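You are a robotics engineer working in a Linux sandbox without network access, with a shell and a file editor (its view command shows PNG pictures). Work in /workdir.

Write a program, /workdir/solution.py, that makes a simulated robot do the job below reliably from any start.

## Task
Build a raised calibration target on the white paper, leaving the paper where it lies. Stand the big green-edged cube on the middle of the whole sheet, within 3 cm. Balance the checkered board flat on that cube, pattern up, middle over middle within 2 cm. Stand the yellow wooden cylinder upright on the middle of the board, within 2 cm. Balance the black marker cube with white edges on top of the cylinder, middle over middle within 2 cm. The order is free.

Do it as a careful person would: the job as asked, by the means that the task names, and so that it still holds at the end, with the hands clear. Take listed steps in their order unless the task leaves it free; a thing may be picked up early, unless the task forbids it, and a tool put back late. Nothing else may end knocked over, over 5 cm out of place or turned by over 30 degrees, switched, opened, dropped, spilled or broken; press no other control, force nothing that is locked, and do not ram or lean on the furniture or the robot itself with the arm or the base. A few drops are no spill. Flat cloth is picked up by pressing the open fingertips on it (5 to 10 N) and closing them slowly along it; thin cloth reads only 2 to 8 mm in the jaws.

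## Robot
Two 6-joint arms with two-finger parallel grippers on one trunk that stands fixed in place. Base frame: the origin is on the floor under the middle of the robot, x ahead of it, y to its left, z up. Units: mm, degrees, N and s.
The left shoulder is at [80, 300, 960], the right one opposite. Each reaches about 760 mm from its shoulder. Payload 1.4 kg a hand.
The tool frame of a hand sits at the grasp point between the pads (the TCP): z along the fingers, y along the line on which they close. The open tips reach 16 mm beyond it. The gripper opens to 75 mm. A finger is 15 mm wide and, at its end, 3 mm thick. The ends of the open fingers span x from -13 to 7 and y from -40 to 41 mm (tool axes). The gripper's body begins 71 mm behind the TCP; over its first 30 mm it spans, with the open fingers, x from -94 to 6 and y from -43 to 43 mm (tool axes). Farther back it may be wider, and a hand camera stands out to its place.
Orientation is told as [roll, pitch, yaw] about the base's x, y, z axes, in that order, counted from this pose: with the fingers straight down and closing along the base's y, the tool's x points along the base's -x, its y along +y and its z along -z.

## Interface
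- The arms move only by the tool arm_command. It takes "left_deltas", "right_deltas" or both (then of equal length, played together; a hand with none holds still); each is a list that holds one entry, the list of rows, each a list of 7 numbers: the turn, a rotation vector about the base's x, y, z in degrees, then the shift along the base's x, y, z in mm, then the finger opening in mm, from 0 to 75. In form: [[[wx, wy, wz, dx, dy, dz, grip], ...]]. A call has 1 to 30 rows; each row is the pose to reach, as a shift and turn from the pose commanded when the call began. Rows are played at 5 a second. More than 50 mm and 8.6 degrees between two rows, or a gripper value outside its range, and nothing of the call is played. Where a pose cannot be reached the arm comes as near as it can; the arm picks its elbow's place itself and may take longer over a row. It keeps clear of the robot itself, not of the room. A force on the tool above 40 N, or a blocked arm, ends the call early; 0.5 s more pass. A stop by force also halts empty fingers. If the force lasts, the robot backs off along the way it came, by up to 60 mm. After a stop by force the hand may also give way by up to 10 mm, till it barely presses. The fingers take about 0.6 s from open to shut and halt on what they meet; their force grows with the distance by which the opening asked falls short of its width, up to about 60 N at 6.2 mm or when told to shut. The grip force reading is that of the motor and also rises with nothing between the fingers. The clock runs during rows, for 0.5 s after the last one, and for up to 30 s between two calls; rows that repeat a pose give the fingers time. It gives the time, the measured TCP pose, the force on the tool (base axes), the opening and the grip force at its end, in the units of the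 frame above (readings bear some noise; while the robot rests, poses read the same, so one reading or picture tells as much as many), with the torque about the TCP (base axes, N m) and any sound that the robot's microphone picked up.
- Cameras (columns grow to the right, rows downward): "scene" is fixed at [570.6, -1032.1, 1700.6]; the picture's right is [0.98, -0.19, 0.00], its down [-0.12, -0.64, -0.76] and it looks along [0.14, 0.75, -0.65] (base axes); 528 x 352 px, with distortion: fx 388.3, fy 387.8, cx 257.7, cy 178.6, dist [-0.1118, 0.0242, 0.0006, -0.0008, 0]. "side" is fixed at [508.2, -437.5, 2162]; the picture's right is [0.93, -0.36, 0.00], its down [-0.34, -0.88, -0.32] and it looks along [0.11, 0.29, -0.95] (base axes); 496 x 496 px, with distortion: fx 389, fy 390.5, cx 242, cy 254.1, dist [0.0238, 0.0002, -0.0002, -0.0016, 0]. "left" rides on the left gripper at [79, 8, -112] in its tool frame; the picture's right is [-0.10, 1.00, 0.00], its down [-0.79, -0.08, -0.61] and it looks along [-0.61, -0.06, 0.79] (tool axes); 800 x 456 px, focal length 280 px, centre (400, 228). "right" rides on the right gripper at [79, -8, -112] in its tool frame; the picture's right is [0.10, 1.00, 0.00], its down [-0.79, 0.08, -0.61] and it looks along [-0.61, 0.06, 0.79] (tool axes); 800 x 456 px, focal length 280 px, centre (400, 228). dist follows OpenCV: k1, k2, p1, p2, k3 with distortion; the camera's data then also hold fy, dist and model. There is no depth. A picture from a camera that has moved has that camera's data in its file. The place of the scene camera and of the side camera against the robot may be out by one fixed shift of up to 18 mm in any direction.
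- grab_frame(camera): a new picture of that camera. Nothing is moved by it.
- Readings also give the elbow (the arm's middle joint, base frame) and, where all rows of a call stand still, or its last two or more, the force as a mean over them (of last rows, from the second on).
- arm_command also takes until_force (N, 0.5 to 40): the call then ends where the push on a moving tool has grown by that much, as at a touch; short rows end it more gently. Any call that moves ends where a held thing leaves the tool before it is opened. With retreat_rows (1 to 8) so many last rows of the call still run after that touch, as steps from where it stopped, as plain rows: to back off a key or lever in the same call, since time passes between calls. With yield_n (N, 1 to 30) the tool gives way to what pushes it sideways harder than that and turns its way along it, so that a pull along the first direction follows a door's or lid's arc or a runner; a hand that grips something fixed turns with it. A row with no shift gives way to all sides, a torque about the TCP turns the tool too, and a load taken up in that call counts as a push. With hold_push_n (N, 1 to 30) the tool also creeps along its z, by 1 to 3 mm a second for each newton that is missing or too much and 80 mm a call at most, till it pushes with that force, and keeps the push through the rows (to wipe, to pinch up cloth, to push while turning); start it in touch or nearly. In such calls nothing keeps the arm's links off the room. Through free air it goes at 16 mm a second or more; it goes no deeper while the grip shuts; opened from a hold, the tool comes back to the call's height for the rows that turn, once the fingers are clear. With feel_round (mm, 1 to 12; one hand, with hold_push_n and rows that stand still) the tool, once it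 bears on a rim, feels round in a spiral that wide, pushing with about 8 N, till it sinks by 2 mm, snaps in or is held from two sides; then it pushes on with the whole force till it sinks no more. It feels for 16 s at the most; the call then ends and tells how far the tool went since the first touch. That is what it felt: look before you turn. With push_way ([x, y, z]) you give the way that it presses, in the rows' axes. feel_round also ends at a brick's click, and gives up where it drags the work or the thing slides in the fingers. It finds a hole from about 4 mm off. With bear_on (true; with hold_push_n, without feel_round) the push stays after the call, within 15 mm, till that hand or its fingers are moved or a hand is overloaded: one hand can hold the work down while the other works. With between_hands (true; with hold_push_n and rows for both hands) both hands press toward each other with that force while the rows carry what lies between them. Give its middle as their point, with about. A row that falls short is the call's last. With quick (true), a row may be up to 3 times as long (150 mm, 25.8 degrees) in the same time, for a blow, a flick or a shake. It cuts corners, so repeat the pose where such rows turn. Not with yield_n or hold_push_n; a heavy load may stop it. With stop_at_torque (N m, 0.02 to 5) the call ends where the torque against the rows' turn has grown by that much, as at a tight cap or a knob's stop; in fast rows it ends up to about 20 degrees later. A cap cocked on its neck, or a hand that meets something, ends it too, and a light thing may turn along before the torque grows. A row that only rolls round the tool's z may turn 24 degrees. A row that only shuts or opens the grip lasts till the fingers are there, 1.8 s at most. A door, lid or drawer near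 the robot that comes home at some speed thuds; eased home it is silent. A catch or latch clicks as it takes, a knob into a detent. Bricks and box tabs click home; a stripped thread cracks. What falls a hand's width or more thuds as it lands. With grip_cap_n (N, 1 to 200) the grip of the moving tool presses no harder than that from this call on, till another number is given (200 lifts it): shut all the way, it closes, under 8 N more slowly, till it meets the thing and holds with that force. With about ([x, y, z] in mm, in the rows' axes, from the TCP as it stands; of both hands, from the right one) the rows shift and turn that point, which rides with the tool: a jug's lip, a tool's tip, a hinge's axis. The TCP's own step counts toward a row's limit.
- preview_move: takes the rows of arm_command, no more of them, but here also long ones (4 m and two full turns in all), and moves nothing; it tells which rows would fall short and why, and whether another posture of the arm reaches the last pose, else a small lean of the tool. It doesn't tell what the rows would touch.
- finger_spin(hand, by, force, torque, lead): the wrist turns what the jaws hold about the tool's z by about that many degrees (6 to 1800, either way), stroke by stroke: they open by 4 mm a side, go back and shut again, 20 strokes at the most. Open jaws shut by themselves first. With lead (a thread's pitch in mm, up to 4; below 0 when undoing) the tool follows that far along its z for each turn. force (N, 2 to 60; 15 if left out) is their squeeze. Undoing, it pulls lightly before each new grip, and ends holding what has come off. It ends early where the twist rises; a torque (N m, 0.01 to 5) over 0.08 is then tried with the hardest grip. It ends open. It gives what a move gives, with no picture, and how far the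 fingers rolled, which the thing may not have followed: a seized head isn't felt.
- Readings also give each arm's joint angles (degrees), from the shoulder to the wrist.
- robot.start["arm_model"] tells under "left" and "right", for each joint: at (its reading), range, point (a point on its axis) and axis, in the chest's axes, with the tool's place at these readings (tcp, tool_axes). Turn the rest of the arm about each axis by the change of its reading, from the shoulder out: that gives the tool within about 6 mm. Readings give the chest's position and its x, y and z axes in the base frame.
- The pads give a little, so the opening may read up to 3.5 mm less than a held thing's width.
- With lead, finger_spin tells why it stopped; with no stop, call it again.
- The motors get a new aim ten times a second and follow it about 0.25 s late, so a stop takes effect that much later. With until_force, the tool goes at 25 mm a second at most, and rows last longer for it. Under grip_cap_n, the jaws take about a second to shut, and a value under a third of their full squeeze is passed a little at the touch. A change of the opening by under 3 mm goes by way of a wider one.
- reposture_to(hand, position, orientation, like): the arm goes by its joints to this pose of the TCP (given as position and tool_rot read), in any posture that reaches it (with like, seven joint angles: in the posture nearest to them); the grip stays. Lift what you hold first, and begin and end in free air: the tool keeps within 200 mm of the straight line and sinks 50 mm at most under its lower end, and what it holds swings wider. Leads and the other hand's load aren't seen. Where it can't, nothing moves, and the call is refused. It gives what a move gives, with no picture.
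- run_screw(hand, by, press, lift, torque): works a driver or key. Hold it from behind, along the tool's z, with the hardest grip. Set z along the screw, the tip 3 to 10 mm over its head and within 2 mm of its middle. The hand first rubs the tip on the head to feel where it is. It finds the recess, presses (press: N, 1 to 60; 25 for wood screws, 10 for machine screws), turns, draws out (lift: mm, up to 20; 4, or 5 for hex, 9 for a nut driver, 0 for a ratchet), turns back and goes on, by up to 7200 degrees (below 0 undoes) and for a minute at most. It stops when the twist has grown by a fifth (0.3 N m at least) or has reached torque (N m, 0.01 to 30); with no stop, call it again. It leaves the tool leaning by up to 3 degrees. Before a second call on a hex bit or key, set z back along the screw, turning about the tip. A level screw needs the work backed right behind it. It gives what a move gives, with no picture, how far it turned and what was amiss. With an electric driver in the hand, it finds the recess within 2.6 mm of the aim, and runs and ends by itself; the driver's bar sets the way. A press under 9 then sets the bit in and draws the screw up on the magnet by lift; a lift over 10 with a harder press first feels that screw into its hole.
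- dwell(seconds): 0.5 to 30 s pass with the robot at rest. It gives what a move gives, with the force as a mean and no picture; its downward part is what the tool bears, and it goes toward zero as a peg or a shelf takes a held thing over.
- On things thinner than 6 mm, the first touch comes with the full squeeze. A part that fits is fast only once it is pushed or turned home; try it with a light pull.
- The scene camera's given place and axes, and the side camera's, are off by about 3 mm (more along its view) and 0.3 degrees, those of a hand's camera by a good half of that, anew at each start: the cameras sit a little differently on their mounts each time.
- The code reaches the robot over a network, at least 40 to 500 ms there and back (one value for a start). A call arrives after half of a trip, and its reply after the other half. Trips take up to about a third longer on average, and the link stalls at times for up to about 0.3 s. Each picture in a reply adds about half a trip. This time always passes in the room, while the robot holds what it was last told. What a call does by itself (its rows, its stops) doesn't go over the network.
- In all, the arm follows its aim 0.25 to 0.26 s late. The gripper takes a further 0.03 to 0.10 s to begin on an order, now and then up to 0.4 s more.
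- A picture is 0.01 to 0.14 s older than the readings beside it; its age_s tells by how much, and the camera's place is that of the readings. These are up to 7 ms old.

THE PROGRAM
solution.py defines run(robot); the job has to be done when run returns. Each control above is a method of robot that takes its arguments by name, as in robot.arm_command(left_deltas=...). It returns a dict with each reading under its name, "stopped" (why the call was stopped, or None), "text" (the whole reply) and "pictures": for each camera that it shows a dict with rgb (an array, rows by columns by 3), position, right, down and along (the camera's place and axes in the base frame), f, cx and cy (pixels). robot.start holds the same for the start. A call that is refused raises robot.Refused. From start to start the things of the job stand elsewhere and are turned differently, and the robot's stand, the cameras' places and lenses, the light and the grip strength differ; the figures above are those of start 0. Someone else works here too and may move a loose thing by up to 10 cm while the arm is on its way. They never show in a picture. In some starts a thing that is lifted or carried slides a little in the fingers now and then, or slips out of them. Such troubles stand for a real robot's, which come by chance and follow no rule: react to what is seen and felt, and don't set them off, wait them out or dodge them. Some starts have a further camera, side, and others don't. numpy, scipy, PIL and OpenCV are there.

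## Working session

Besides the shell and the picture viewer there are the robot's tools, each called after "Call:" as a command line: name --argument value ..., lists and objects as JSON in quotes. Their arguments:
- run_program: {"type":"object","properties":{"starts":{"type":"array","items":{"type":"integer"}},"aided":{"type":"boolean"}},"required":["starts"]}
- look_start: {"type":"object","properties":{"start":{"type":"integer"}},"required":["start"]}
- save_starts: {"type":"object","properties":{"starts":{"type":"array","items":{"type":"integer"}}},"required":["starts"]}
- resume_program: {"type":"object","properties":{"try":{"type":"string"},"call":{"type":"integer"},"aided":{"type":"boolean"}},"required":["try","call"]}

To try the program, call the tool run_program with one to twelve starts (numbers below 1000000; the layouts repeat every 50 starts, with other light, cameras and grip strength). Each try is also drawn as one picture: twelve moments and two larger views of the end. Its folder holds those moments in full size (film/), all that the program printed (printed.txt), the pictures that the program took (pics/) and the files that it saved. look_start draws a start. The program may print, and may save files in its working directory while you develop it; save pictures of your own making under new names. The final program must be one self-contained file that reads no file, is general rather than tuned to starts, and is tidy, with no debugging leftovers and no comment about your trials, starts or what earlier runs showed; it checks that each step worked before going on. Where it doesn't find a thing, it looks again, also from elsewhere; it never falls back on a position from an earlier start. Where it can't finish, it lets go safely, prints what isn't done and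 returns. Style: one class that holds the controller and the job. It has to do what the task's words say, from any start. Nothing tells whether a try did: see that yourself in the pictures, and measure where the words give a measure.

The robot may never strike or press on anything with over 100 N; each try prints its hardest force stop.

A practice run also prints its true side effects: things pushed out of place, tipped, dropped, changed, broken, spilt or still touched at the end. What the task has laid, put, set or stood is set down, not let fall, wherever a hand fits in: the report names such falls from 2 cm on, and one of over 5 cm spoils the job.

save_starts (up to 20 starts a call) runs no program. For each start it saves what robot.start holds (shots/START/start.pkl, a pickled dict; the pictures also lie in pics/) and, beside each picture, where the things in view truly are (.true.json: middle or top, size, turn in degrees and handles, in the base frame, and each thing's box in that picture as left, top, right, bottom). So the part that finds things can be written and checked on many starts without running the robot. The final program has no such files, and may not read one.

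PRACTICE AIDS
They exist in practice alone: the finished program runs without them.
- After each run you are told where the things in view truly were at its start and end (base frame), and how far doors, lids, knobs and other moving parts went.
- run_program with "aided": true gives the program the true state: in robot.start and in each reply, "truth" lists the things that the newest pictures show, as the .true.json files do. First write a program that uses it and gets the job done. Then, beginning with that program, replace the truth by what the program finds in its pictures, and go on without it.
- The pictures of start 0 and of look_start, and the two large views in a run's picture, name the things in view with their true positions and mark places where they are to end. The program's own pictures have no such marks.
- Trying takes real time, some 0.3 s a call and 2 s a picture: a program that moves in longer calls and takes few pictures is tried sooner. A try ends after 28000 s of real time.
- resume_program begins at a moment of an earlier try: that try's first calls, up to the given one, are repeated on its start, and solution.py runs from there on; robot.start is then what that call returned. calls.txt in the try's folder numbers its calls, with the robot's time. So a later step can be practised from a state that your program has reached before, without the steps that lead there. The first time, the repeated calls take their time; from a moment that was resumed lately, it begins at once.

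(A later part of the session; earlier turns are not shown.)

```bash
cd /workdir/dev; cat p2_vision.py
```

```text
# ---------------------------------------------------------------- vision

# The picture channel in which a thing stands out from the bench, and those that hint at it.
OUTLINE_CHANNEL = {"board": "pale", "green": "green", "marker": "pale", "cylinder": "yellow",
                   "blue": "blue"}
BLOB_CHANNELS = {"paper": ["white"], "board": ["dark", "white"], "green": ["green"],
                 "marker": ["dark", "pale"], "cylinder": ["yellow"], "blue": ["blue"]}
HUES = set(OUTLINE_CHANNEL.values())
LEAST_SLOPE, CLEAR_SLOPE, LEAST_CLIMB = 4.0, 15.0, 12.0
VENEER = 5.0  # So far down the bench's front has the colour of its top.

# The least error of a fitted pose, and the turns from which a search sets out.
FIT_FLOOR = {name: np.repeat(floor, 3) for name, floor in {
    "paper": (0.6, 0.3), "board": (0.4, 0.25), "green": (0.4, 0.5), "marker": (0.4, 0.5),
    "cylinder": (1.2, 2.0), "blue": (1.0, 1.5)}.items()}
RESTING_TURNS = {
    "paper": [about("z", range(0, 180, 30))], "board": [about("z", range(0, 360, 30))],
    "cylinder": [np.eye(4)[None], about("z", range(0, 180, 30)) @ about("y", 90)],
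    **{name: [about("z", range(0, 90, 18))] for name in ("green", "marker", "blue")}}
# Steps that bring the board's squares onto themselves, and so can deceive a fit.
CHECKER_ALIASES = [shift([15 * i, 15 * j + 12 * flip, 0]) @ about("z", 180 * flip)
                   for i, j, flip in product(range(-2, 3), range(-2, 3), (0, 1))
                   if (i + j + flip) % 2 == 0 and abs(i) + abs(j) <= 2]


def frame_edges(middle, half, spacing, outward, gap):
    """Edge samples round a rectangle: point, way to the brighter side, face normal, spacing, gap.

    The gap is how far off the edge may be searched before a like one comes.
    """
    rows = []
    for axis, side in product((0, 1), (-1, 1)):
        count = max(2, round(2 * half[1 - axis] / spacing))
        for along in (np.arange(count) + 0.5) / count * 2 - 1:
            point, way = np.array(middle, float), np.zeros(3)
            point[axis] += side * half[axis]
            point[1 - axis] += along * (half[1 - axis] - 1)
            way[axis] = side * outward
            rows.append([*point, *way, 0, 0, 1, spacing, gap])
    return np.array(rows)


def cube_print(name, squares):
    face = np.vstack([frame_edges((0, 0, SIZE[name][2] / 2), (half, half), 4, outward, gap)
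                      for half, outward, gap in squares])
    return np.vstack([np.hstack([face[:, i:i + 3] @ turn[:3, :3].T for i in (0, 3, 6)] + [face[:, 9:]])
                      for turn in CUBE_TURNS[:6]])


PRINTED = {
    "paper": ("white", frame_edges((0, 0, 0), SIZE["paper"] / 2, 8, -1, 60)),
    "board": ("grey", np.vstack([frame_edges((15 * i - 52.5, 15 * j - 24, 9), (7.5, 7.5), 7, 1, 12)
                                 for i in range(8) for j in range(5) if (i + j) % 2 == 0])),
    "green": ("grey", cube_print("green", [(16, 1, 5), (20, -1, 4.5)])),
    "marker": ("grey", cube_print("marker", [(21, 1, 6)])),
}


def picture_pose(picture):
    pose = shift(picture["position"])
    axes = np.array([picture["right"], picture["down"], picture["along"]], float).T
    pose[:3, :3] = Rotation.from_matrix(axes).as_matrix()
    return pose


def project(view, points):
    """Pixels and depths of points in the base frame."""
    local = (points - view["pose"][:3, 3]) @ view["pose"][:3, :3]
    return local[..., :2] / np.maximum(local[..., 2:], 1) * view["f"] + view["centre"], local[..., 2]


def sample(image, pixels):
    pixels = np.atleast_2d(pixels[..., 0]).astype("f4"), np.atleast_2d(pixels[..., 1]).astype("f4")
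    return cv2.remap(image, *pixels, cv2.INTER_LINEAR, borderMode=cv2.BORDER_REPLICATE)


def make_view(picture, mount, opening):
    """A hand camera's picture as channels, with a mask of what its own hand leaves free."""
    rgb = cv2.GaussianBlur(picture["rgb"].astype("f4"), (0, 0), 0.7)
    r, g, b = np.moveaxis(rgb, -1, 0)
    warm = np.maximum(r, g)
    view = {
        "f": picture["f"], "centre": np.array([picture["cx"], picture["cy"]]) - 0.5,
        "pose": mount, "mount": mount, "opening": opening,
        "rgb": rgb, "grey": 70 * np.log(rgb.mean(axis=2) + 12), "white": rgb.min(axis=2), "dark": 255 - rgb.max(axis=2),
        "pale": 120 * np.minimum((b + 8) / (warm + 8), 1),
        "green": 150 * np.maximum((g - np.maximum(r, b)) / (g + 20), -0.1),
        "blue": 150 * np.maximum((b - warm) / (b + 20), -0.1),
        "yellow": 250 * np.maximum((np.minimum(r, g) - b) / (warm + 20), 0.3),
    }
    finger = np.array([(7, 0, 17), (-13, 0, 17), (7, 4, 17), (7, 27, -58), (7, 27, -75),
                       (7, 0, -75), (-85, 0, -60)]) + [0, opening / 2, 0]
    body = np.array(list(product((-94, 7), (-60, 60), (-125, -62))))
    hidden = np.zeros(rgb.shape[:2], np.uint8)
    for part in (finger, finger * [1, -1, 1], body):
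        cv2.fillConvexPoly(hidden, cv2.convexHull(project(view, part)[0].astype(np.int32)), 1)
    hidden[[0, -1]] = hidden[:, [0, -1]] = 1
    view["free"] = 1 - cv2.dilate(hidden, np.ones((9, 9), np.uint8))
    wood = (view["free"] > 0) & (r > g * 1.15) & (g > b * 1.5) & (r > 80)
    view["wood"] = {key: float(np.median(view[key][wood])) if wood.any() else 0.0
                    for key in ("white", "dark", "pale", "yellow")}
    return view


def mask_spheres(view, middles, radii):
    """Marks what these spheres may hide as not free."""
    for pixel, depth, radius in zip(*project(view, middles), radii):
        if depth > 20:
            cv2.circle(view["free"], tuple(pixel.astype(int).tolist()), int(view["f"] * (radius + 4) / depth), 0, -1)


def in_sight(view, points, name=None):
    """Which points lie in the picture, behind neither the hand nor another thing."""
    pixels, depth = project(view, points)
    in_hand = carry_points(view["mount"] @ inverse(view["pose"]), points)
    in_jaws = box_distance(in_hand, np.array([60, view["opening"] / 2 + 2, 55])) < 0
    visible = (depth > 20) & ((sample(view["free"], pixels).reshape(depth.shape) > 0) | in_jaws)
    for other, pose in view["things"].items():
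        if other not in (name, "paper"):
            local = (points - pose[:3, 3]) @ pose[:3, :3]
            ray = (view["pose"][:3, 3] - points) @ pose[:3, :3] + 1e-9
            half = SIZE[other] / 2 + [1.5, 1.5, -2]
            near, far = np.sort([(-half - local) / ray, (half - local) / ray], axis=0)
            visible &= np.maximum(near.max(axis=-1), 0) >= np.minimum(far.min(axis=-1), 1)
    return visible


def printed_edges(view, name, pose):
    """Visible samples of the print: point, normal in the picture, and length, gap and probe in pixels."""
    table = PRINTED[name][1]
    points = carry_points(pose, table[:, :3])
    way, facing = table[:, 3:6] @ pose[:3, :3].T, table[:, 6:9] @ pose[:3, :3].T
    ray = view["pose"][:3, 3] - points
    pixels = project(view, points)[0]
    along = project(view, points + np.cross(way, facing))[0] - pixels
    length = np.linalg.norm(along, axis=1) + 1e-9
    normals = along[:, ::-1] * [1, -1] / length[:, None]
    across = (normals * (project(view, points + way)[0] - pixels)).sum(axis=1)
    gaps = np.abs(across) * table[:, 10]
    keep = ((ray * facing).sum(axis=1) > 0.12 * np.linalg.norm(ray, axis=1)) & (gaps > 2.2)
    edges = np.column_stack([points, normals * np.sign(across)[:, None], length * table[:, 9], gaps,
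                             np.minimum(gaps / 4, 3)])
    return edges[keep & in_sight(view, points, name)]


def outline_edges(view, name, pose):
    """Visible samples of the silhouette (of the board: its white top), in the same form."""
    points = carry_points(pose, corners(name)[1::2] if name == "board" else corners(name))
    pixels, depth = project(view, points)
    if depth.min() < 20:
        return np.empty((0, 8))
    hull = cv2.convexHull(pixels.astype("f4"), returnPoints=False).ravel()
    rows, probe = [], np.clip(4 * view["f"] / depth.mean(), 2.5, 9)
    for i, j in zip(hull, np.roll(hull, 1)):
        along = pixels[j] - pixels[i]
        length = np.hypot(*along) + 1e-9
        normal = np.array([along[1], -along[0]]) / length
        normal *= np.sign(normal @ (pixels.mean(axis=0) - pixels[i]))
        count = min(int(length / 5) + 1, 30)
        rows += [[*(points[i] + (points[j] - points[i]) * (k + 0.5) / count), *normal, length / count, 40, probe]
                 for k in range(count)]
    edges = np.array(rows)
    return edges[in_sight(view, edges[:, :3], name)]


def match_edges(view, channel, edges, reach):
    """How far along its normal each sample finds its edge in the picture; nan where it finds none.

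    An edge lies where the colour changes fastest. The channel has to climb across it, unless it
    is a clear silhouette. That climb is the second row of the result.
    """
    if not len(edges):
        return np.empty((2, 0))
    offsets = np.arange(-reach - 1, reach + 1.01, 0.5)
    normals, gaps, probes = edges[:, None, 3:5], edges[:, 6:7], edges[:, None, 7:]
    pixels = project(view, edges[:, :3])[0][:, None] + normals * offsets[:, None]
    colour = sample(view["rgb"], pixels)
    slope = np.linalg.norm(colour[:, 2:] - colour[:, :-2], axis=-1)
    before, here, after = slope[:, :-2], slope[:, 1:-1], slope[:, 2:]
    pixels, offsets = pixels[:, 2:-2], offsets[2:-2]
    climb = (sample(view[channel], pixels + normals * probes)
             - sample(view[channel], pixels - normals * np.minimum(probes, 3)))
    plausible = (climb > LEAST_CLIMB) | ((here > CLEAR_SLOPE) & (climb > -LEAST_CLIMB) & (channel in HUES))
    peak = (here >= before) & (here >= after) & (here > LEAST_SLOPE) & plausible & (np.abs(offsets) <= gaps)
    merit = peak * np.maximum(climb, LEAST_CLIMB) * np.sqrt(here) * np.exp(-0.5 * (offsets / reach) ** 2)
    best = np.arange(len(edges)), merit.argmax(axis=1)
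    bend = np.minimum((before - 2 * here + after)[best], -1e-3)
    found = np.where(peak[best], offsets[best[1]] + 0.25 * (before - after)[best] / bend, np.nan)
    return np.array([found, climb[best]])


def edge_sets(view, name, pose):
    """Channel and samples of a thing's edges; the set that proves the thing best comes first."""
    sets = [(PRINTED[name][0], printed_edges(view, name, pose))] if name in PRINTED else []
    if name in OUTLINE_CHANNEL:
        sets.append((OUTLINE_CHANNEL[name], outline_edges(view, name, pose)))
    return sets


def fit_pose(view, name, guess, spread, reach):
    """Fits a thing's edges to the picture, searching from `reach` pixels down to two.

    Gives the pose, its information matrix and its judgement. `spread` is the guess's covariance.
    """
    pose, prior, information = guess, np.linalg.inv(spread), np.zeros((6, 6))
    reaches = [r for r in (30, 22, 16, 12, 9, 6, 4) if r <= reach] + [3, 2, 2]
    for reach in reaches:
        sets = edge_sets(view, name, pose)
        if len(sets) == 2 and reach > 8 and len(sets[1][1]) > 10:
            sets = sets[1:]
        edges = np.vstack([edges for _, edges in sets])
        found = np.concatenate([match_edges(view, *each, reach)[0] for each in sets])
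        trust = np.concatenate([np.full(len(e), 0.1 if k else 1.0) for k, (_, e) in enumerate(sets)])
        trust *= np.minimum(edges[:, 5] / 5, 1)
        edges, trust, found = (a[np.isfinite(found)] for a in (edges, trust, found))
        if len(edges) < 8:
            return None
        pixels, depth = project(view, edges[:, :3])
        normals = edges[:, 3:5]
        outward = (normals * (pixels - view["centre"])).sum(axis=1)
        gain = np.column_stack([normals * view["f"], -outward]) / depth[:, None] @ view["pose"][:3, :3].T
        gain = np.hstack([gain, np.radians(np.cross(edges[:, :3] - pose[:3, 3], gain))])
        noise, step = max(0.6, reach / 4), np.zeros(6)
        for softness in (3, 1.5, 1):
            weight = trust / (noise ** 2 + ((found - gain @ step) / softness) ** 2)
            information = gain.T @ (gain * weight[:, None])
            step = np.linalg.solve(information + prior,
                                   gain.T @ (weight * found) + prior @ step_between(pose, guess))
        pose = nudged(pose, step)
    return {"pose": pose, "information": information, **judge_pose(view, name, pose)}


def judge_pose(view, name, pose):
    """The share of a thing's edges that the picture bears out, their length, and a merit to compare by."""
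    slack = max(1.2, 0.6 * view["f"] / distance(pose, view["pose"]))
    shares, lengths, merit = [], [], 0.0
    for k, (channel, edges) in enumerate(edge_sets(view, name, pose)):
        found, climb = match_edges(view, channel, edges, 3)
        good = edges[:, 5] * (np.abs(found) < slack + 0.8 * k) / (edges[:, 5].sum() + 1e-9)
        shares.append(good.sum())
        lengths.append(edges[:, 5].sum())
        merit += (0.5 if k else 1) * good @ (1 + np.tanh(climb / 150))
        if channel == "green" or (channel in HUES and not k):
            shares[0] *= good @ (climb > LEAST_CLIMB) > 0.3
    return {"share": shares[0], "merit": merit, "length": lengths[0]}


def convincing(fit, share):
    return fit is not None and fit["share"] >= share and fit["length"] >= 100


def best_fit(fits, share):
    return max((fit for fit in fits if convincing(fit, share)), key=lambda fit: fit["merit"], default=None)


def part_in_sight(view, name, pose):
    return in_sight(view, carry_points(pose, skin(name)), name).mean()


def blob_middles(view, name, channel, height):
    """Places at this height where the picture has a patch of about the thing's colour and size."""
    wood = view["wood"]
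    level = {"white": wood["white"] * 1.3 + 55, "dark": 255 - (255 - wood["dark"]) * 0.5,
             "pale": wood["pale"] + 30, "yellow": wood["yellow"] + 28, "green": 15, "blue": 25}[channel]
    mask = ((view[channel] > level) & (view["free"] > 0)).astype(np.uint8)
    if channel != "white":
        mask = cv2.morphologyEx(mask, cv2.MORPH_CLOSE, np.ones((9, 9), np.uint8))
    mask = cv2.morphologyEx(mask, cv2.MORPH_OPEN, np.ones((3, 3), np.uint8))
    camera, places = view["pose"], []
    for contour in cv2.findContours(mask, cv2.RETR_EXTERNAL, cv2.CHAIN_APPROX_SIMPLE)[0]:
        hull = cv2.convexHull(contour)[:, 0]
        rays = np.column_stack([(hull - view["centre"]) / view["f"], np.ones(len(hull))]) @ camera[:3, :3].T
        if cv2.contourArea(hull) < 120 or rays[:, 2].max() > -0.03 or camera[2, 3] < height + 10:
            continue
        patch = (camera[:2, 3] + rays[:, :2] * (height - camera[2, 3]) / rays[:, 2:]).astype("f4")
        place = np.r_[cv2.minAreaRect(patch)[0], height]
        whole = project(view, corners(name) + place)[0].astype("f4")
        part = cv2.contourArea(hull) / (cv2.contourArea(cv2.convexHull(whole)) + 1e-9)
        if 0.2 < part < 1.8 and 280 < place[0] < 1000 and abs(place[1]) < 650:
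            places.append(place)
    return places


def find_front_edge(view):
    """The x at which the bench's top begins, or None if the picture does not show it well."""
    xs, ys = np.arange(240, 640, 0.5), np.arange(-450, 450, 6.0)
    points = np.stack(np.meshgrid(xs, ys, [BENCH_Z]), axis=-1)[:, :, 0]
    pixels, depth = project(view, points)
    usable = in_sight(view, points) & (depth < 450)
    wood = sample(view["pale"], pixels) < view["wood"]["pale"] + 11
    samples = []
    for seen, top in zip(usable, wood):
        runs = np.convolve(seen & top, np.ones(30), "valid") == 30
        first = runs.argmax()
        if runs.any() and first >= 30 and seen[first - 30:first].all() and top[first - 30:first].mean() < 0.3:
            samples.append(xs[first])
    if len(samples) < 15:
        return None
    edge = np.median(samples)
    slant = (edge - view["pose"][0, 3]) / (view["pose"][2, 3] - BENCH_Z)
    agreed = np.mean(np.abs(samples - edge) < 3) > 0.7 and abs(slant) < 0.9
    return edge + VENEER * max(slant, 0) if agreed else None
```

```bash
cd /workdir/dev; cat p3_sense.py
```

```text
# ---------------------------------------------------------------- the controller and the job

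class TowerBuilder:
    """Finds the things, keeps the arms calibrated, and stacks the four layers."""

    def __init__(self, robot):
        self.robot = robot
        self.note(robot.start)
        self.command = dict(self.measured)
        self.opening = dict.fromkeys(SIDE, OPEN)
        self.sag = {hand: np.zeros(6) for hand in SIDE}
        self.mount = {hand: inverse(self.measured[hand]) @ picture_pose(robot.start["pictures"][hand])
                      for hand in SIDE}
        self.errors = {hand: np.zeros(len(ARM_SPREAD)) for hand in SIDE}
        self.covariance = np.diag(np.r_[ARM_SPREAD, ARM_SPREAD, np.ones(6 * len(SIZE))] ** 2)
        self.things = {}
        self.held = {}
        self.doubted = set()
        self.edge = NEAREST_EDGE
        self.random = np.random.default_rng(0)
        self.unrest = 0.0
        self.placings = dict.fromkeys(LAYERS, 0)
        self.failed_placings = 0

    # ------------------------------------------------------------ where the arms are

    def note(self, reply):
        self.reading = reply
        self.measured = {hand: read_pose(reply, hand) for hand in SIDE}

    def joints(self, hand):
        return arm_joints(inverse(FOOT[hand]) @ self.measured[hand])

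    def width(self, hand):
        return self.reading[f"{hand}_gripper_width"]

    def links(self, hand, joints, errors=None):
        """True poses of elbow, forearm's end, wrist and tool at these joint readings."""
        errors = self.errors[hand] if errors is None else errors
        foot = nudged(FOOT[hand], errors[BASE])
        return [foot @ frame for frame in arm_frames(joints + errors[ZEROS] + errors[PLAY])]

    def tool(self, hand):
        return self.links(hand, self.joints(hand))[-1]

    def camera(self, hand, joints, errors):
        return self.links(hand, joints, errors)[-1] @ nudged(self.mount[hand], errors[MOUNT])

    def joints_for(self, hand, tool):
        """The joint readings at which the tool truly has this pose."""
        errors = self.errors[hand]
        return arm_joints(inverse(nudged(FOOT[hand], errors[BASE])) @ tool) - errors[ZEROS] - errors[PLAY]

    # ------------------------------------------------------------ where the things are

    def scene(self):
        """The poses of all known things, those in a hand included."""
        return {**self.things, **{name: self.tool(hand) @ inverse(grip)
                                  for hand, (name, grip) in self.held.items()}}

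    def level_under(self, name, pose):
        """The height of what a thing at this pose rests on."""
        level = BENCH_Z
        for other, lower in self.things.items():
            probe = np.r_[pose[:2, 3], lower[2, 3]]
            if other != name and lower[2, 3] < pose[2, 3] - 20 and thing_distance(other, lower, probe) < 3:
                level = max(level, top_of(other, lower))
        return level

    def resting(self, name, pose):
        """The nearest pose in which the thing stands flat, or the cylinder lies, on what is under it."""
        pose = likest(name, pose, np.eye(4))
        if name == "cylinder" and tilt(pose) > 45:
            turn = about("z", bearing(pose[:3, 2])) @ about("y", 90)
        else:
            turn = about("z", bearing(pose[:3, 0]))
        return shift([*pose[:2, 3], self.level_under(name, pose) - bottom_of(name, turn)]) @ turn

    def forget(self, slot, spread):
        self.covariance[slot, :] = self.covariance[:, slot] = 0
        self.covariance[slot, slot] = np.diag(np.square(spread))

    def assume(self, name, pose, spread):
        self.things[name] = pose
        self.forget(SLOT[name], spread)

    def loosen(self, hand):
        """After a move the joints sit anew in their play."""
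        start = SLOT[hand].start
        self.errors[hand][PLAY] *= 0.5
        play = slice(start + PLAY.start, start + PLAY.stop)
        self.covariance[play, :] *= 0.5
        self.covariance[:, play] *= 0.5
        self.covariance[play, play] += np.diag(ARM_SPREAD[PLAY] ** 2) * (3 if hand in self.held else 0.75)

    def sensitivity(self, view, name, pose):
        """How the pose at which a thing is seen changes with the filter's state."""
        matrix = np.zeros((6, len(self.covariance)))
        matrix[:, SLOT[name]] = np.eye(6)
        matrix[:, SLOT[view["hand"]]] = -view["drift"]
        matrix[:3, SLOT[view["hand"]]] -= np.radians(
            np.cross(view["drift"][3:].T, pose[:3, 3] - view["pose"][:3, 3])).T
        return matrix

    def fuse(self, view, name, fit):
        """Kalman update with one fit; False if it does not agree with what is known."""
        pose = self.things[name]
        seen = step_between(pose, likest(name, fit["pose"], pose))
        ray = pose[:3, 3] - view["pose"][:3, 3]
        noise = np.linalg.inv(fit["information"] + np.eye(6) * 1e-4) * 2 + np.diag(FIT_FLOOR[name] ** 2)
        noise[:3, :3] += np.outer(ray, ray) * (FIT_FLOOR[name][0] * 0.01) ** 2
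        matrix = self.sensitivity(view, name, pose)
        weight = np.linalg.inv(matrix @ self.covariance @ matrix.T + noise)
        if seen @ weight @ seen > 28:
            return False
        gain = self.covariance @ matrix.T @ weight
        change, keep = gain @ seen, np.eye(len(gain)) - gain @ matrix
        self.covariance = keep @ self.covariance @ keep.T + gain @ noise @ gain.T
        for hand in SIDE:
            self.errors[hand] += change[SLOT[hand]]
        self.things = {other: nudged(pose, change[SLOT[other]]) for other, pose in self.things.items()}
        return True

    def adopt(self, view, name, fit):
        """Takes a fit as the new place of a thing: resting if that agrees, else as it is seen."""
        before = dict(self.things), self.covariance.copy()
        self.assume(name, self.resting(name, fit["pose"]), ANYWHERE_FLAT)
        if self.fuse(view, name, fit):
            return True
        if name != "paper" and convincing(fit, 0.9) and bottom_of(name, fit["pose"]) > BENCH_Z - 4:
            self.assume(name, fit["pose"], ANYWHERE)
            return self.fuse(view, name, fit)
        self.things, self.covariance = before
        return False

    def expected_spread(self, view, name, pose, own):
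        """Covariance of the pose at which a thing should appear, given its own spread."""
        matrix = self.sensitivity(view, name, pose)
        matrix[:, SLOT[name]] = 0
        return matrix @ self.covariance @ matrix.T + np.diag(np.square(own))

    def track(self, view, name):
        """Fits a thing near the pose at which it is expected."""
        pose = self.things[name]
        spread = self.expected_spread(view, name, pose, [3, 3, 1, 1, 1, 3])
        scale = view["f"] / max(distance(pose, view["pose"]), 80)
        reach = 2.5 * scale * np.sqrt(np.diag(spread)[:3].max())
        fits = [fit_pose(view, name, pose, spread, pixels) for pixels in (4, max(reach, 9))]
        return best_fit(fits, 0.7)

    def track_held(self, view, holder):
        """Fits a thing between the pads, where it can only slide or swivel. False if it is not seen."""
        (name, grip), tool = self.held[holder], self.tool(holder)
        pose = tool @ inverse(grip)
        axes = np.kron(np.eye(2), tool[:3, :3])
        firm = [4, 1.5, 4, 0.3, 0.3, 0.3] if holder == view["hand"] else [5, 4, 5, 1.5, 2, 1.5]
        spreads = [axes @ np.diag(np.square(firm) + [0, 0, 0, 0, swivel ** 2, 0]) @ axes.T for swivel in (0, 6)]
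        best = None
        for slide in (0, 6, 12, 18):
            steps = {(x, 0, z, 0, 0, 0) for x, z in product(range(-slide, slide + 1, 6), repeat=2)
                     if max(abs(x), abs(z)) == slide}
            fits = [fit_pose(view, name, nudged(pose, axes @ step), spread, 9)
                    for step, spread in product(steps, spreads)]
            for fit in fits[1::2]:
                if fit:
                    fit["merit"] -= 0.15
            best = best_fit([best, *fits], 0.7)
            if slide >= 6 and convincing(best, 0.85):
                break
        if best:
            self.held[holder] = name, inverse(likest(name, best["pose"], pose)) @ tool
        return best is not None

    def search(self, view, name):
        """Fits a thing to each patch of its colour, wherever it may have come to rest."""
        levels = [BENCH_Z] + [top_of(other, pose) for other, pose in self.things.items()
                              if other in LAYERS and name in LAYERS[LAYERS.index(other) + 1:][:2]]
        fits = []
        for level, turns, channel in product(levels, RESTING_TURNS[name], BLOB_CHANNELS[name]):
            for place in blob_middles(view, name, channel, level - bottom_of(name, turns[0])):
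                if any(thing_distance(other, pose, place) < 5 for other, pose in view["things"].items()
                       if other not in (name, "paper")):
                    continue
                for guess in shift(place) @ turns:
                    spread = self.expected_spread(view, name, guess, [25, 25, 2, 2, 2, 15])
                    fits.append(fit_pose(view, name, guess, spread, 30))
        best = best_fit(fits, 0.4)
        if best and name == "board":
            spread = self.expected_spread(view, name, best["pose"], [4, 4, 2, 2, 2, 3])
            fits += [fit_pose(view, name, best["pose"] @ step, spread, 4) for step in CHECKER_ALIASES]
        best = best_fit(fits, 0.8)
        return best if best and part_in_sight(view, name, best["pose"]) > 0.6 else None

    def take_view(self, hand):
        """A new picture of a hand's camera, with the way its pose depends on the arm's errors."""
        picture = self.robot.grab_frame(camera=hand)["pictures"][hand]
        self.measured[hand] = picture_pose(picture) @ inverse(self.mount[hand])
        self.loosen(hand)
        view = make_view(picture, self.mount[hand], self.width(hand))
        joints, errors = self.joints(hand), self.errors[hand]
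        camera = self.camera(hand, joints, errors)
        view.update(hand=hand, pose=camera, drift=np.array(
            [step_between(camera, self.camera(hand, joints, errors + step)) * 10
             for step in np.eye(len(errors)) * 0.1]).T)
        mask_spheres(view, *self.spheres(OTHER[hand], self.joints(OTHER[hand]), self.width(OTHER[hand])))
        return view

    def look(self, hand, *wanted):
        """Takes a picture and updates all that it shows. Gives the names of the things seen."""
        view = self.take_view(hand)
        joints, errors, wanted = self.joints(hand), self.errors[hand], {*wanted, *self.doubted}
        holders = {name: holder for holder, (name, _) in self.held.items()}
        seen = set()
        for name in sorted(SIZE, key=lambda name: (name in holders, name not in self.things)):
            view["pose"], view["things"] = self.camera(hand, joints, errors), self.scene()
            known = name in self.things
            fit = self.track(view, name) if known else None
            if name in holders:
                if self.track_held(view, holders[name]):
                    seen.add(name)
            elif fit and self.fuse(view, name, fit):
                seen.add(name)
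            elif fit or not known or name in wanted or part_in_sight(view, name, self.things[name]) > 0.7:
                fit = best_fit([fit, self.search(view, name)], 0.8)
                if fit and self.adopt(view, name, fit):
                    seen.add(name)
        view["pose"], view["things"] = self.camera(hand, joints, errors), self.scene()
        edge = find_front_edge(view) if seen - set(holders) and "board" in view["things"] else None
        if edge is not None and ("edge" in wanted or abs(edge - self.edge) < 8):
            self.edge = edge
            seen.add("edge")
        self.doubted -= seen
        return seen
```

```bash
cd /workdir/dev; cat p4_plan.py; cat p5_move.py
```

```text
    # ------------------------------------------------------------ room to move

    def spheres(self, hand, joints, opening):
        """Middles and radii of spheres that cover hand and forearm."""
        _, forearm, wrist, tool = self.links(hand, joints)
        finger = FINGER_SPHERES + [0, opening / 2, 0, 0]
        parts = [(tool, np.vstack([finger, finger * [1, -1, 1, 1], BODY_SPHERES, CAMERA_SPHERE[hand]])),
                 (wrist, WRIST_SPHERES), (forearm, FOREARM_SPHERES)]
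        return (np.concatenate([carry_points(frame, part[:, :3]) for frame, part in parts], axis=-2),
                np.concatenate([part[:, 3] for _, part in parts]))

    def world(self, hand, without=(), parked=False):
        """The obstacles for a hand: things by their names, and the other arm as a few big spheres."""
        other = OTHER[hand]
        own = self.held.get(hand, [None])[0]
        world = {name: pose for name, pose in self.scene().items() if name not in (*without, own, "paper")}
        elbow, forearm, _, tool = self.links(other, PARKED[other] if parked else self.joints(other))
        world["arm"] = np.vstack([carry_points(frame, points) for frame, points in (
            (tool, HAND_OUTLINE), (forearm, FOREARM_SPHERES[:, :3]),
            (elbow, np.outer([-90, -180, -270], [0, 0, 1])))])
        return world

    def room(self, points, world):
        """The distance from each point to the nearest obstacle."""
        outside = np.stack([self.edge - points[..., 0], points[..., 2] - BENCH_Z], axis=-1)
        room = np.minimum(np.linalg.norm(np.maximum(outside, 0), axis=-1) + np.minimum(outside.max(axis=-1), 0),
                          box_distance(points - PLATFORM_MIDDLE, PLATFORM_HALF))
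        if not room.size:
            return room
        low, high = points.reshape(-1, 3).min(axis=0), points.reshape(-1, 3).max(axis=0)
        for name, pose in world.items():
            for middle in pose if name == "arm" else [pose[:3, 3]]:
                if box_distance(middle - (low + high) / 2, (high - low) / 2) < 170:
                    room = np.minimum(room, np.linalg.norm(points - middle, axis=-1) - 55 if name == "arm"
                                      else thing_distance(name, pose, points))
        return room

    def clearance(self, hand, joints, opening, world):
        points, radii = self.spheres(hand, joints, opening)
        return (self.room(points, world) - radii).min(axis=-1)

    def ease(self, hand, stations, opening, world):
        """How well the hand can pass through these tool poses (first axis): 0 is the limit, 1 ample."""
        joints = self.joints_for(hand, np.asarray(stations))
        ease = joint_margin(joints).min(axis=0) / 6
        some = ease > 0
        ease[some] = np.minimum(ease[some], self.clearance(hand, joints[:, some], opening, world).min(axis=0) / 12)
        return np.minimum(ease, 1) + 0.04 * np.clip(ease, 0, 4)

    def grip_ease(self, hand, name, tools, world):
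        """The ease of taking or leaving a thing at these tool poses."""
        stations = tools, tools @ rise(-BACK_OFF), rise(LIFT) @ tools
        return self.ease(hand, stations, APPROACH_WIDTH[name], world)

    # ------------------------------------------------------------ choosing grips

    def pick_options(self, hand, name, pose, grips, world):
        """For each grip, the ease of the best way to take the thing with it, and that tool pose."""
        if name == "board":
            tools = pose @ grips
            level = np.cross([0, 0, 1], tools[:, :3, 2])
            dips = np.array([0, 7, 14, 21])
            turns = Rotation.from_rotvec(np.multiply.outer(dips, level).reshape(-1, 3), degrees=True)
            tools = np.tile(tools, (len(dips), 1, 1, 1))
            tools[..., :3, :3] = turns.as_matrix().reshape(len(dips), -1, 3, 3) @ tools[..., :3, :3]
            extra = 0.008 * dips[:, None]
        else:
            tools, extra = alike_frames(name, pose)[:, None] @ grips, 0
        ease = self.grip_ease(hand, name, tools, world) - extra
        return ease.max(axis=0), tools[ease.argmax(axis=0), np.arange(len(grips))]

    def place_options(self, hand, name, targets, grips, world):
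        """For each grip, the ease of the best of these target poses, and that pose."""
        room, points = np.full(len(targets), np.inf), carry_points(targets, skin(name))
        for other, pose in world.items():
            if other != "arm":
                under = (other == SUPPORT[name]) & (targets[:, 2, 3] > top_of(other, pose) + 5)
                room = np.minimum(room, np.where(under, np.inf, thing_distance(other, pose, points).min(axis=1)))
        ease = self.grip_ease(hand, name, targets[:, None] @ grips, world)
        ease = np.where(room[:, None] < 14, np.minimum(ease, (room[:, None] - 4) / 12), ease)
        return ease.max(axis=0), targets[ease.argmax(axis=0)]

    def tower_targets(self, name):
        """The poses, in every turn, that a layer may have in the tower."""
        lower = ("paper",) + LAYERS[:LAYERS.index(name)]
        base = [each for each in lower if each == "paper" or self.offset(each) < np.inf][-1]
        place = self.things[base][:2, 3]
        if base == "paper":
            way = min((foot[:2, 3] - place for foot in FOOT.values()), key=np.linalg.norm)
            place = place + way * np.clip(np.linalg.norm(way) - 675, 0, 14) / np.linalg.norm(way)
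        return standing(name, place, np.arange(0, 360, 8), BENCH_Z + sum(SIZE[each][2] for each in lower))

    def free_spots(self, name, keep_off=()):
        """Places on the bare bench where a cube or the cylinder can be left."""
        spots = np.array(list(product(self.edge + np.array([50, 90, 140, 200]), range(-400, 330, 45), [BENCH_Z])))
        for other, pose in self.things.items():
            if other != name:
                level = np.column_stack([spots[:, :2], np.full(len(spots), pose[2, 3])])
                spots = spots[thing_distance(other, pose, level) > (40 if other == "paper" else 70)]
        for point in keep_off:
            spots = spots[np.linalg.norm(spots + [0, 0, 40] - point, axis=1) > 90]
        return spots

    def spare_places(self, name):
        """Poses in which a layer can be left beside the tower; the board must overhang the edge."""
        if name == "board":
            spots, turns = [(self.edge + FOOTHOLD, y, BENCH_Z) for y in range(-400, 401, 40)], range(0, 360, 90)
        else:
            spots, turns = self.free_spots(name), range(0, 360, 30)
        return np.concatenate([standing(name, spot, turns, BENCH_Z) for spot in spots])

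    def plan_move(self, name, pose, targets, without=()):
        """The best hand and grip to bring a thing from a pose to one of the targets."""
        plans = [{"ease": -1.0, "merit": -9.0}]
        grips, costs = GRIPS[name]
        for hand in SIDE:
            world = self.world(hand, (name, *without), parked=True)
            pick, tools = self.pick_options(hand, name, pose, grips, world)
            some = np.flatnonzero(pick > 0)
            if len(some):
                place, goals = self.place_options(hand, name, targets, grips[some], world)
                ease = np.minimum(pick[some], place)
                merit = ease + 0.1 * (pick[some] + place) - costs[some] + self.random.normal(0, self.unrest, len(some))
                best = merit.argmax()
                tool, grip = tools[some[best]], grips[some[best]]
                plans.append({"ease": ease[best], "merit": merit[best], "hand": hand, "name": name, "tool": tool,
                              "grip": grip, "targets": targets, "stations": [tool, goals[best] @ grip]})
        return max(plans, key=lambda plan: plan["merit"])

    def plan_relay(self, name, without=(), keep_off=()):
        """A move to the free spot and turn from which a thing can best go on to the tower."""
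        pose, spots, grips = self.things[name], self.free_spots(name, keep_off), GRIPS[name][0]
        lying = tilt(likest(name, pose, np.eye(4))) > 45
        plans = [{"ease": -1.0, "merit": -9.0}]
        for turns in RESTING_TURNS[name][:1 + lying] if len(spots) else []:
            frames = np.array([alike_frames(name, rise(-bottom_of(name, turn)) @ turn) for turn in turns])
            frames = shift(spots)[:, None, None] @ frames[:, ::2 if frames.shape[1] > 4 else 1]
            legs = np.full((2, len(spots), len(turns)), -1.0)
            for hand in SIDE:
                world = self.world(hand, (name, *without), parked=True)
                ends = (self.pick_options(hand, name, pose, grips, world)[0],
                        self.place_options(hand, name, self.tower_targets(name), grips, world)[0])
                for leg, end in zip(legs, ends):
                    some = np.flatnonzero(end > max(0.7 * end.max(), 0))
                    for index in some[::len(some) // 14 + 1]:
                        ease = self.grip_ease(hand, name, frames @ grips[index], world).max(axis=-1)
                        np.maximum(leg, np.minimum(ease, end[index]), out=leg)
            merit = legs.min(axis=0) + 0.1 * legs.sum(axis=0) + 0.0005 * np.minimum(spots[:, :1] - self.edge, 100)
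            merit -= 0.0002 * np.linalg.norm(spots - pose[:3, 3], axis=1)[:, None]
            best = np.unravel_index(merit.argmax(), merit.shape)
            plan = self.plan_move(name, pose, alike_frames(name, frames[best][0]), without)
            plans.append({**plan, "ease": min(plan["ease"], legs[1][best]), "merit": merit[best], "relay": True})
        return max(plans, key=lambda plan: plan["merit"])

    def plan_pull(self, without=()):
        """The best stroke to draw the board over the front edge, with the fingertips behind its far side."""
        pose = self.things["board"]
        sides = pose @ about("z", range(0, 360, 90)) @ shift([(75, 0, -9), (55, 0, -9)] * 2)
        start = sides[sides[:, 0, 0].argmax()]
        end = shift([self.edge + FOOTHOLD + np.linalg.norm((inverse(pose) @ start)[:2, 3]), pose[1, 3], BENCH_Z])
        goal = end @ inverse(start) @ pose
        onward = self.plan_move("board", goal, self.tower_targets("board"), without)
        sweep = carry_points(straight_line(pose, goal, 15), skin("board")[1::2])
        choices = np.array(list(product(range(10, 56, 3), (0, -15, 15))))
        plans = []
        for hand in SIDE:
            world = self.world(hand, ("board", *without), parked=True)
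            strokes = np.array([[hook_pose(side, *choice, gap) for choice in choices]
                                for side, gap in ((start, HOOK_GAP), (end, 0))])
            ease = self.ease(hand, np.vstack([rise(7) @ strokes, rise(HOOK_LIFT) @ strokes]), OPEN, world)
            ease = np.minimum(ease, min(onward["ease"] + 0.2, self.room(sweep, world).min() / 10))
            merit = ease - 0.004 * choices[:, 0] - 0.005 * np.abs(choices[:, 1])
            best = merit.argmax()
            plans.append({"ease": ease[best], "merit": merit[best], "hand": hand, "name": "board",
                          "stroke": strokes[:, best], "swept": sweep.reshape(-1, 3),
                          "stations": [*strokes[:, best], *onward.get("stations", [])]})
        return max(plans, key=lambda plan: plan["merit"])

    def plan_layer(self, name, without=()):
        """The next step that brings a layer nearer to its place."""
        pose = self.things[name]
        plan = self.plan_move(name, pose, self.tower_targets(name), without)
        if plan["ease"] > 0.7:
            return plan
        if name != "board":
            detour = self.plan_relay(name, without)
        elif pose[0, 3] > self.edge + FOOTHOLD + 3 and pose[2, 3] < BENCH_Z + 14:
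            detour = self.plan_pull(without)
        else:
            return plan
        return detour if detour["ease"] > plan["ease"] + 0.1 else plan

    def plan_step(self, name):
        """As plan_layer, but a layer that rests on this one or is in the way is moved aside first."""
        if self.burden(name):
            while self.burden(name):
                name = self.burden(name)
            return {**self.plan_move(name, self.things[name], self.spare_places(name)), "relay": True}
        plan = self.plan_layer(name)
        later = LAYERS[LAYERS.index(name) + 1:]
        blockers = [(other,) for other in later if other != "board"] + [("cylinder", "marker")] * (len(later) > 1)
        for without in blockers if plan["ease"] < 0.6 else []:
            freed = self.plan_layer(name, without)
            if freed["ease"] > max(plan["ease"] + 0.3, 0.3):
                keep_off = [*carry_points(np.array(freed["stations"]), HAND_OUTLINE).reshape(-1, 3),
                            *freed.get("swept", [])]
                clearing = self.plan_relay(without[0], keep_off=keep_off)
                if clearing["ease"] > 0.2:
                    return clearing
        return plan

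    # ------------------------------------------------------------ choosing viewpoints and routes

    def viewpoint(self, hand, point):
        """Joint angles from which the hand's camera sees a point well, and what that view costs."""
        outward = bearing(point - FOOT[hand][:3, 3])
        turn, pitch, reach = np.array(list(product(range(-60, 61, 15), range(0, 81, 8), (200, 250, 310, 390, 490)))).T
        tools = pointing(outward + turn, pitch)
        cameras = point - reach[:, None] * (tools[:, :3, :3] @ SIGHT)
        tools[:, :3, 3] = cameras - tools[:, :3, :3] @ self.mount[hand][:3, 3]
        joints, world = self.joints_for(hand, tools), self.world(hand)
        points, radii = self.spheres(hand, joints, OPEN)
        height = (points[..., 2] - radii).min(axis=1) - BENCH_Z
        room = (self.room(points, world) - radii).min(axis=1)
        rays = point + np.linspace(0.4, 1, 7)[:, None, None] * (cameras - point)
        cost = (reach / 250 + (pitch / 55) ** 2 + np.abs(turn) / 200
                + np.abs(joints - self.joints(hand)).max(axis=1) / 200
                + 2 * (self.room(rays, world).min(axis=0) < 25) + self.random.normal(0, 8 * self.unrest, len(turn)))
        cost[(joint_margin(joints) < 3) | (height < 100) | (room < 45)] = np.inf
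        return joints[cost.argmin()], cost.min()

    def route(self, hand, goal):
        """A free joint path to the goal: direct if that keeps clear, else higher or nearer the body."""
        start, world = self.joints(hand), self.world(hand)
        ends = self.links(hand, np.array([start, goal]))[-1]
        inward = FOOT[hand][:3, 3] - ends[:, :3, 3]
        inward *= [1, 1, 0] / np.linalg.norm(inward[:, :2], axis=1)[:, None]
        detours = [within_limits(self.joints_for(hand, shift(inward * back + [0, 0, up]) @ ends))
                   for back in (0, 70, 160) for up in (25, 55, 100, 160, 230)]
        options = [[]] + detours + [[PARKED[hand]]] + [[a, PARKED[hand], b] for a, b in detours[2::5]]
        best, best_slack = None, -np.inf
        for stops in options:
            path = joint_path(start, *stops, goal)
            tools = self.links(hand, path)[-1]
            room = self.clearance(hand, path, self.width(hand), world)
            if hand in self.held:
                name, grip = self.held[hand]
                room = np.minimum(room, self.room(carry_points(tools @ inverse(grip), skin(name)), world).min(axis=1))
            gone = np.r_[0, np.linalg.norm(np.diff(tools[:, :3, 3], axis=0), axis=1).cumsum()]
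            wanted = np.minimum(np.minimum(room[0] + 0.1 * gone, room[-1] + 0.1 * (gone[-1] - gone)), 28)
            slack = (room - wanted).min()
            if slack > -3:
                return path
            if slack > best_slack and room.min() > min(5, room[0] - 1, room[-1] - 1):
                best, best_slack = path, slack
        if best is None:
            raise RuntimeError(f"no free way for the {hand} hand")
        return best

    # ------------------------------------------------------------ moving

    def play(self, hand, poses, openings):
        """Sends poses (as the arm reads them) and finger openings as rows."""
        rows_a_call = -(-len(poses) // -(-len(poses) // 28))
        for first in range(0, len(poses), rows_a_call):
            part = list(zip(poses, openings))[first:first + rows_a_call]
            steps = [step_between(self.command[hand], pose) for pose, _ in part]
            rows = [[*map(float, np.roll(step, 3)), float(opening)] for step, (_, opening) in zip(steps, part)]
            try:
                self.reading = self.robot.arm_command(**{f"{hand}_deltas": [rows]})
            except self.robot.Refused as refusal:
                raise RuntimeError(f"a move was refused ({refusal})") from refusal
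            self.command[hand], self.opening[hand] = part[-1]
            trouble = self.reading["stopped"] or next((key for key in self.reading if "reach" in key), None)
            if trouble:
                self.command[hand], self.sag[hand] = self.read_pose(hand), np.zeros(6)
                raise RuntimeError(f"the {hand} hand stopped ({trouble})")

    def joint_aims(self, hand, path, bearing_load):
        """The commands for a joint path: ahead of each joint by its lag, and by its sag under the load.

        On a short way, a joint that is seen to trail farther than expected keeps that lead.
        """
        first = arm_joints(inverse(FOOT[hand]) @ self.command[hand])
        lead, lag = first - self.sag[hand] - path[0], joint_lag(path[-1])
        most = lag + (1.2 if np.abs(path - path[0]).max() < 20 else 0)
        low, high = np.clip(lead, -most, -lag), np.clip(lead, lag, most)
        sags = load_sag(path, *self.held[hand]) if bearing_load and hand in self.held else 0 * path
        aims = [first]
        for before, joints, self.sag[hand] in zip(path, path[1:], sags[1:]):
            lead = np.clip(lead + 8 * (joints - before), low, high)
            aims.append(np.clip(joints + lead + self.sag[hand], JOINT_LOW + 0.3, JOINT_HIGH - 0.3))
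        return np.array(aims)

    def follow(self, hand, path, speed, bearing_load=True):
        """Moves along a joint path, starting and ending gently, and lets the arm come to rest."""
        aims = self.joint_aims(hand, path, bearing_load)
        poses = arm_frames(aims)[-1]
        steps = np.array([step_between(a, b) for a, b in zip(poses, poses[1:])])
        rows = np.max([np.linalg.norm(steps[:, :3], axis=1) / speed,
                       np.linalg.norm(steps[:, 3:], axis=1) / (2 + speed / 8),
                       np.abs(np.diff(aims, axis=0)).max(axis=1) / (2 + speed / 6)], axis=0)
        rows = np.r_[0, rows.cumsum()]
        count = int(rows[-1]) + 3
        pace = np.minimum(np.minimum(np.arange(count) + 1, count - np.arange(count)) / 3, 1)
        pace = np.r_[pace, 0, 0].cumsum()
        aims = np.column_stack([np.interp(pace / pace[-1] * rows[-1], rows, angles) for angles in aims.T])
        self.play(hand, FOOT[hand] @ arm_frames(aims)[-1], [self.opening[hand]] * len(aims))

    def travel(self, hand, goal):
        self.follow(hand, self.route(hand, goal), CARRYING if hand in self.held else FAST)

    def glide(self, hand, tool, speed, bearing_load=True):
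        """Moves the tool in a straight line."""
        path = self.joints_for(hand, straight_line(self.tool(hand), tool, 3))
        self.follow(hand, np.vstack([self.joints(hand), within_limits(path[1:])]), speed, bearing_load)

    def glide_exactly(self, hand, tool, speed, tolerance=2.5):
        """Glides and corrects until the tool is there."""
        for _ in range(4):
            self.glide(hand, tool, speed)
            miss = step_between(self.tool(hand), tool)
            if np.linalg.norm(miss[:3]) > 15:
                raise RuntimeError(f"the {hand} hand is held up")
            if np.linalg.norm(miss[:3]) < tolerance and np.linalg.norm(miss[3:]) < 1.5:
                return

    def set_fingers(self, hand, *openings):
        self.play(hand, [self.command[hand]] * len(openings), openings)

    def withdraw(self, hand):
        """Opens an empty hand and takes it out from among the things, backward or upward."""
        if self.opening[hand] == 0:
            self.set_fingers(hand, *np.linspace(self.width(hand), 50, 5).clip(0, OPEN)[1:])
        world, tool = self.world(hand), self.tool(hand)
        if self.clearance(hand, self.joints(hand), self.width(hand), world) < 25:
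            ends = [rise(up) @ tool @ rise(-back) for up, back in ((0, BACK_OFF), (BACK_OFF, 0), (30, 30))]
            ways = np.array([[nudged(tool, step_between(tool, end) * part) for end in ends]
                             for part in np.linspace(0.2, 1, 5)])
            ease = np.mean([self.ease(hand, [stations], self.width(hand), world) for stations in ways], axis=0)
            self.glide(hand, ends[ease.argmax()], SLOW)

    def park(self, hand):
        if np.abs(self.joints(hand) - PARKED[hand]).max() > 4:
            self.travel(hand, PARKED[hand])
```

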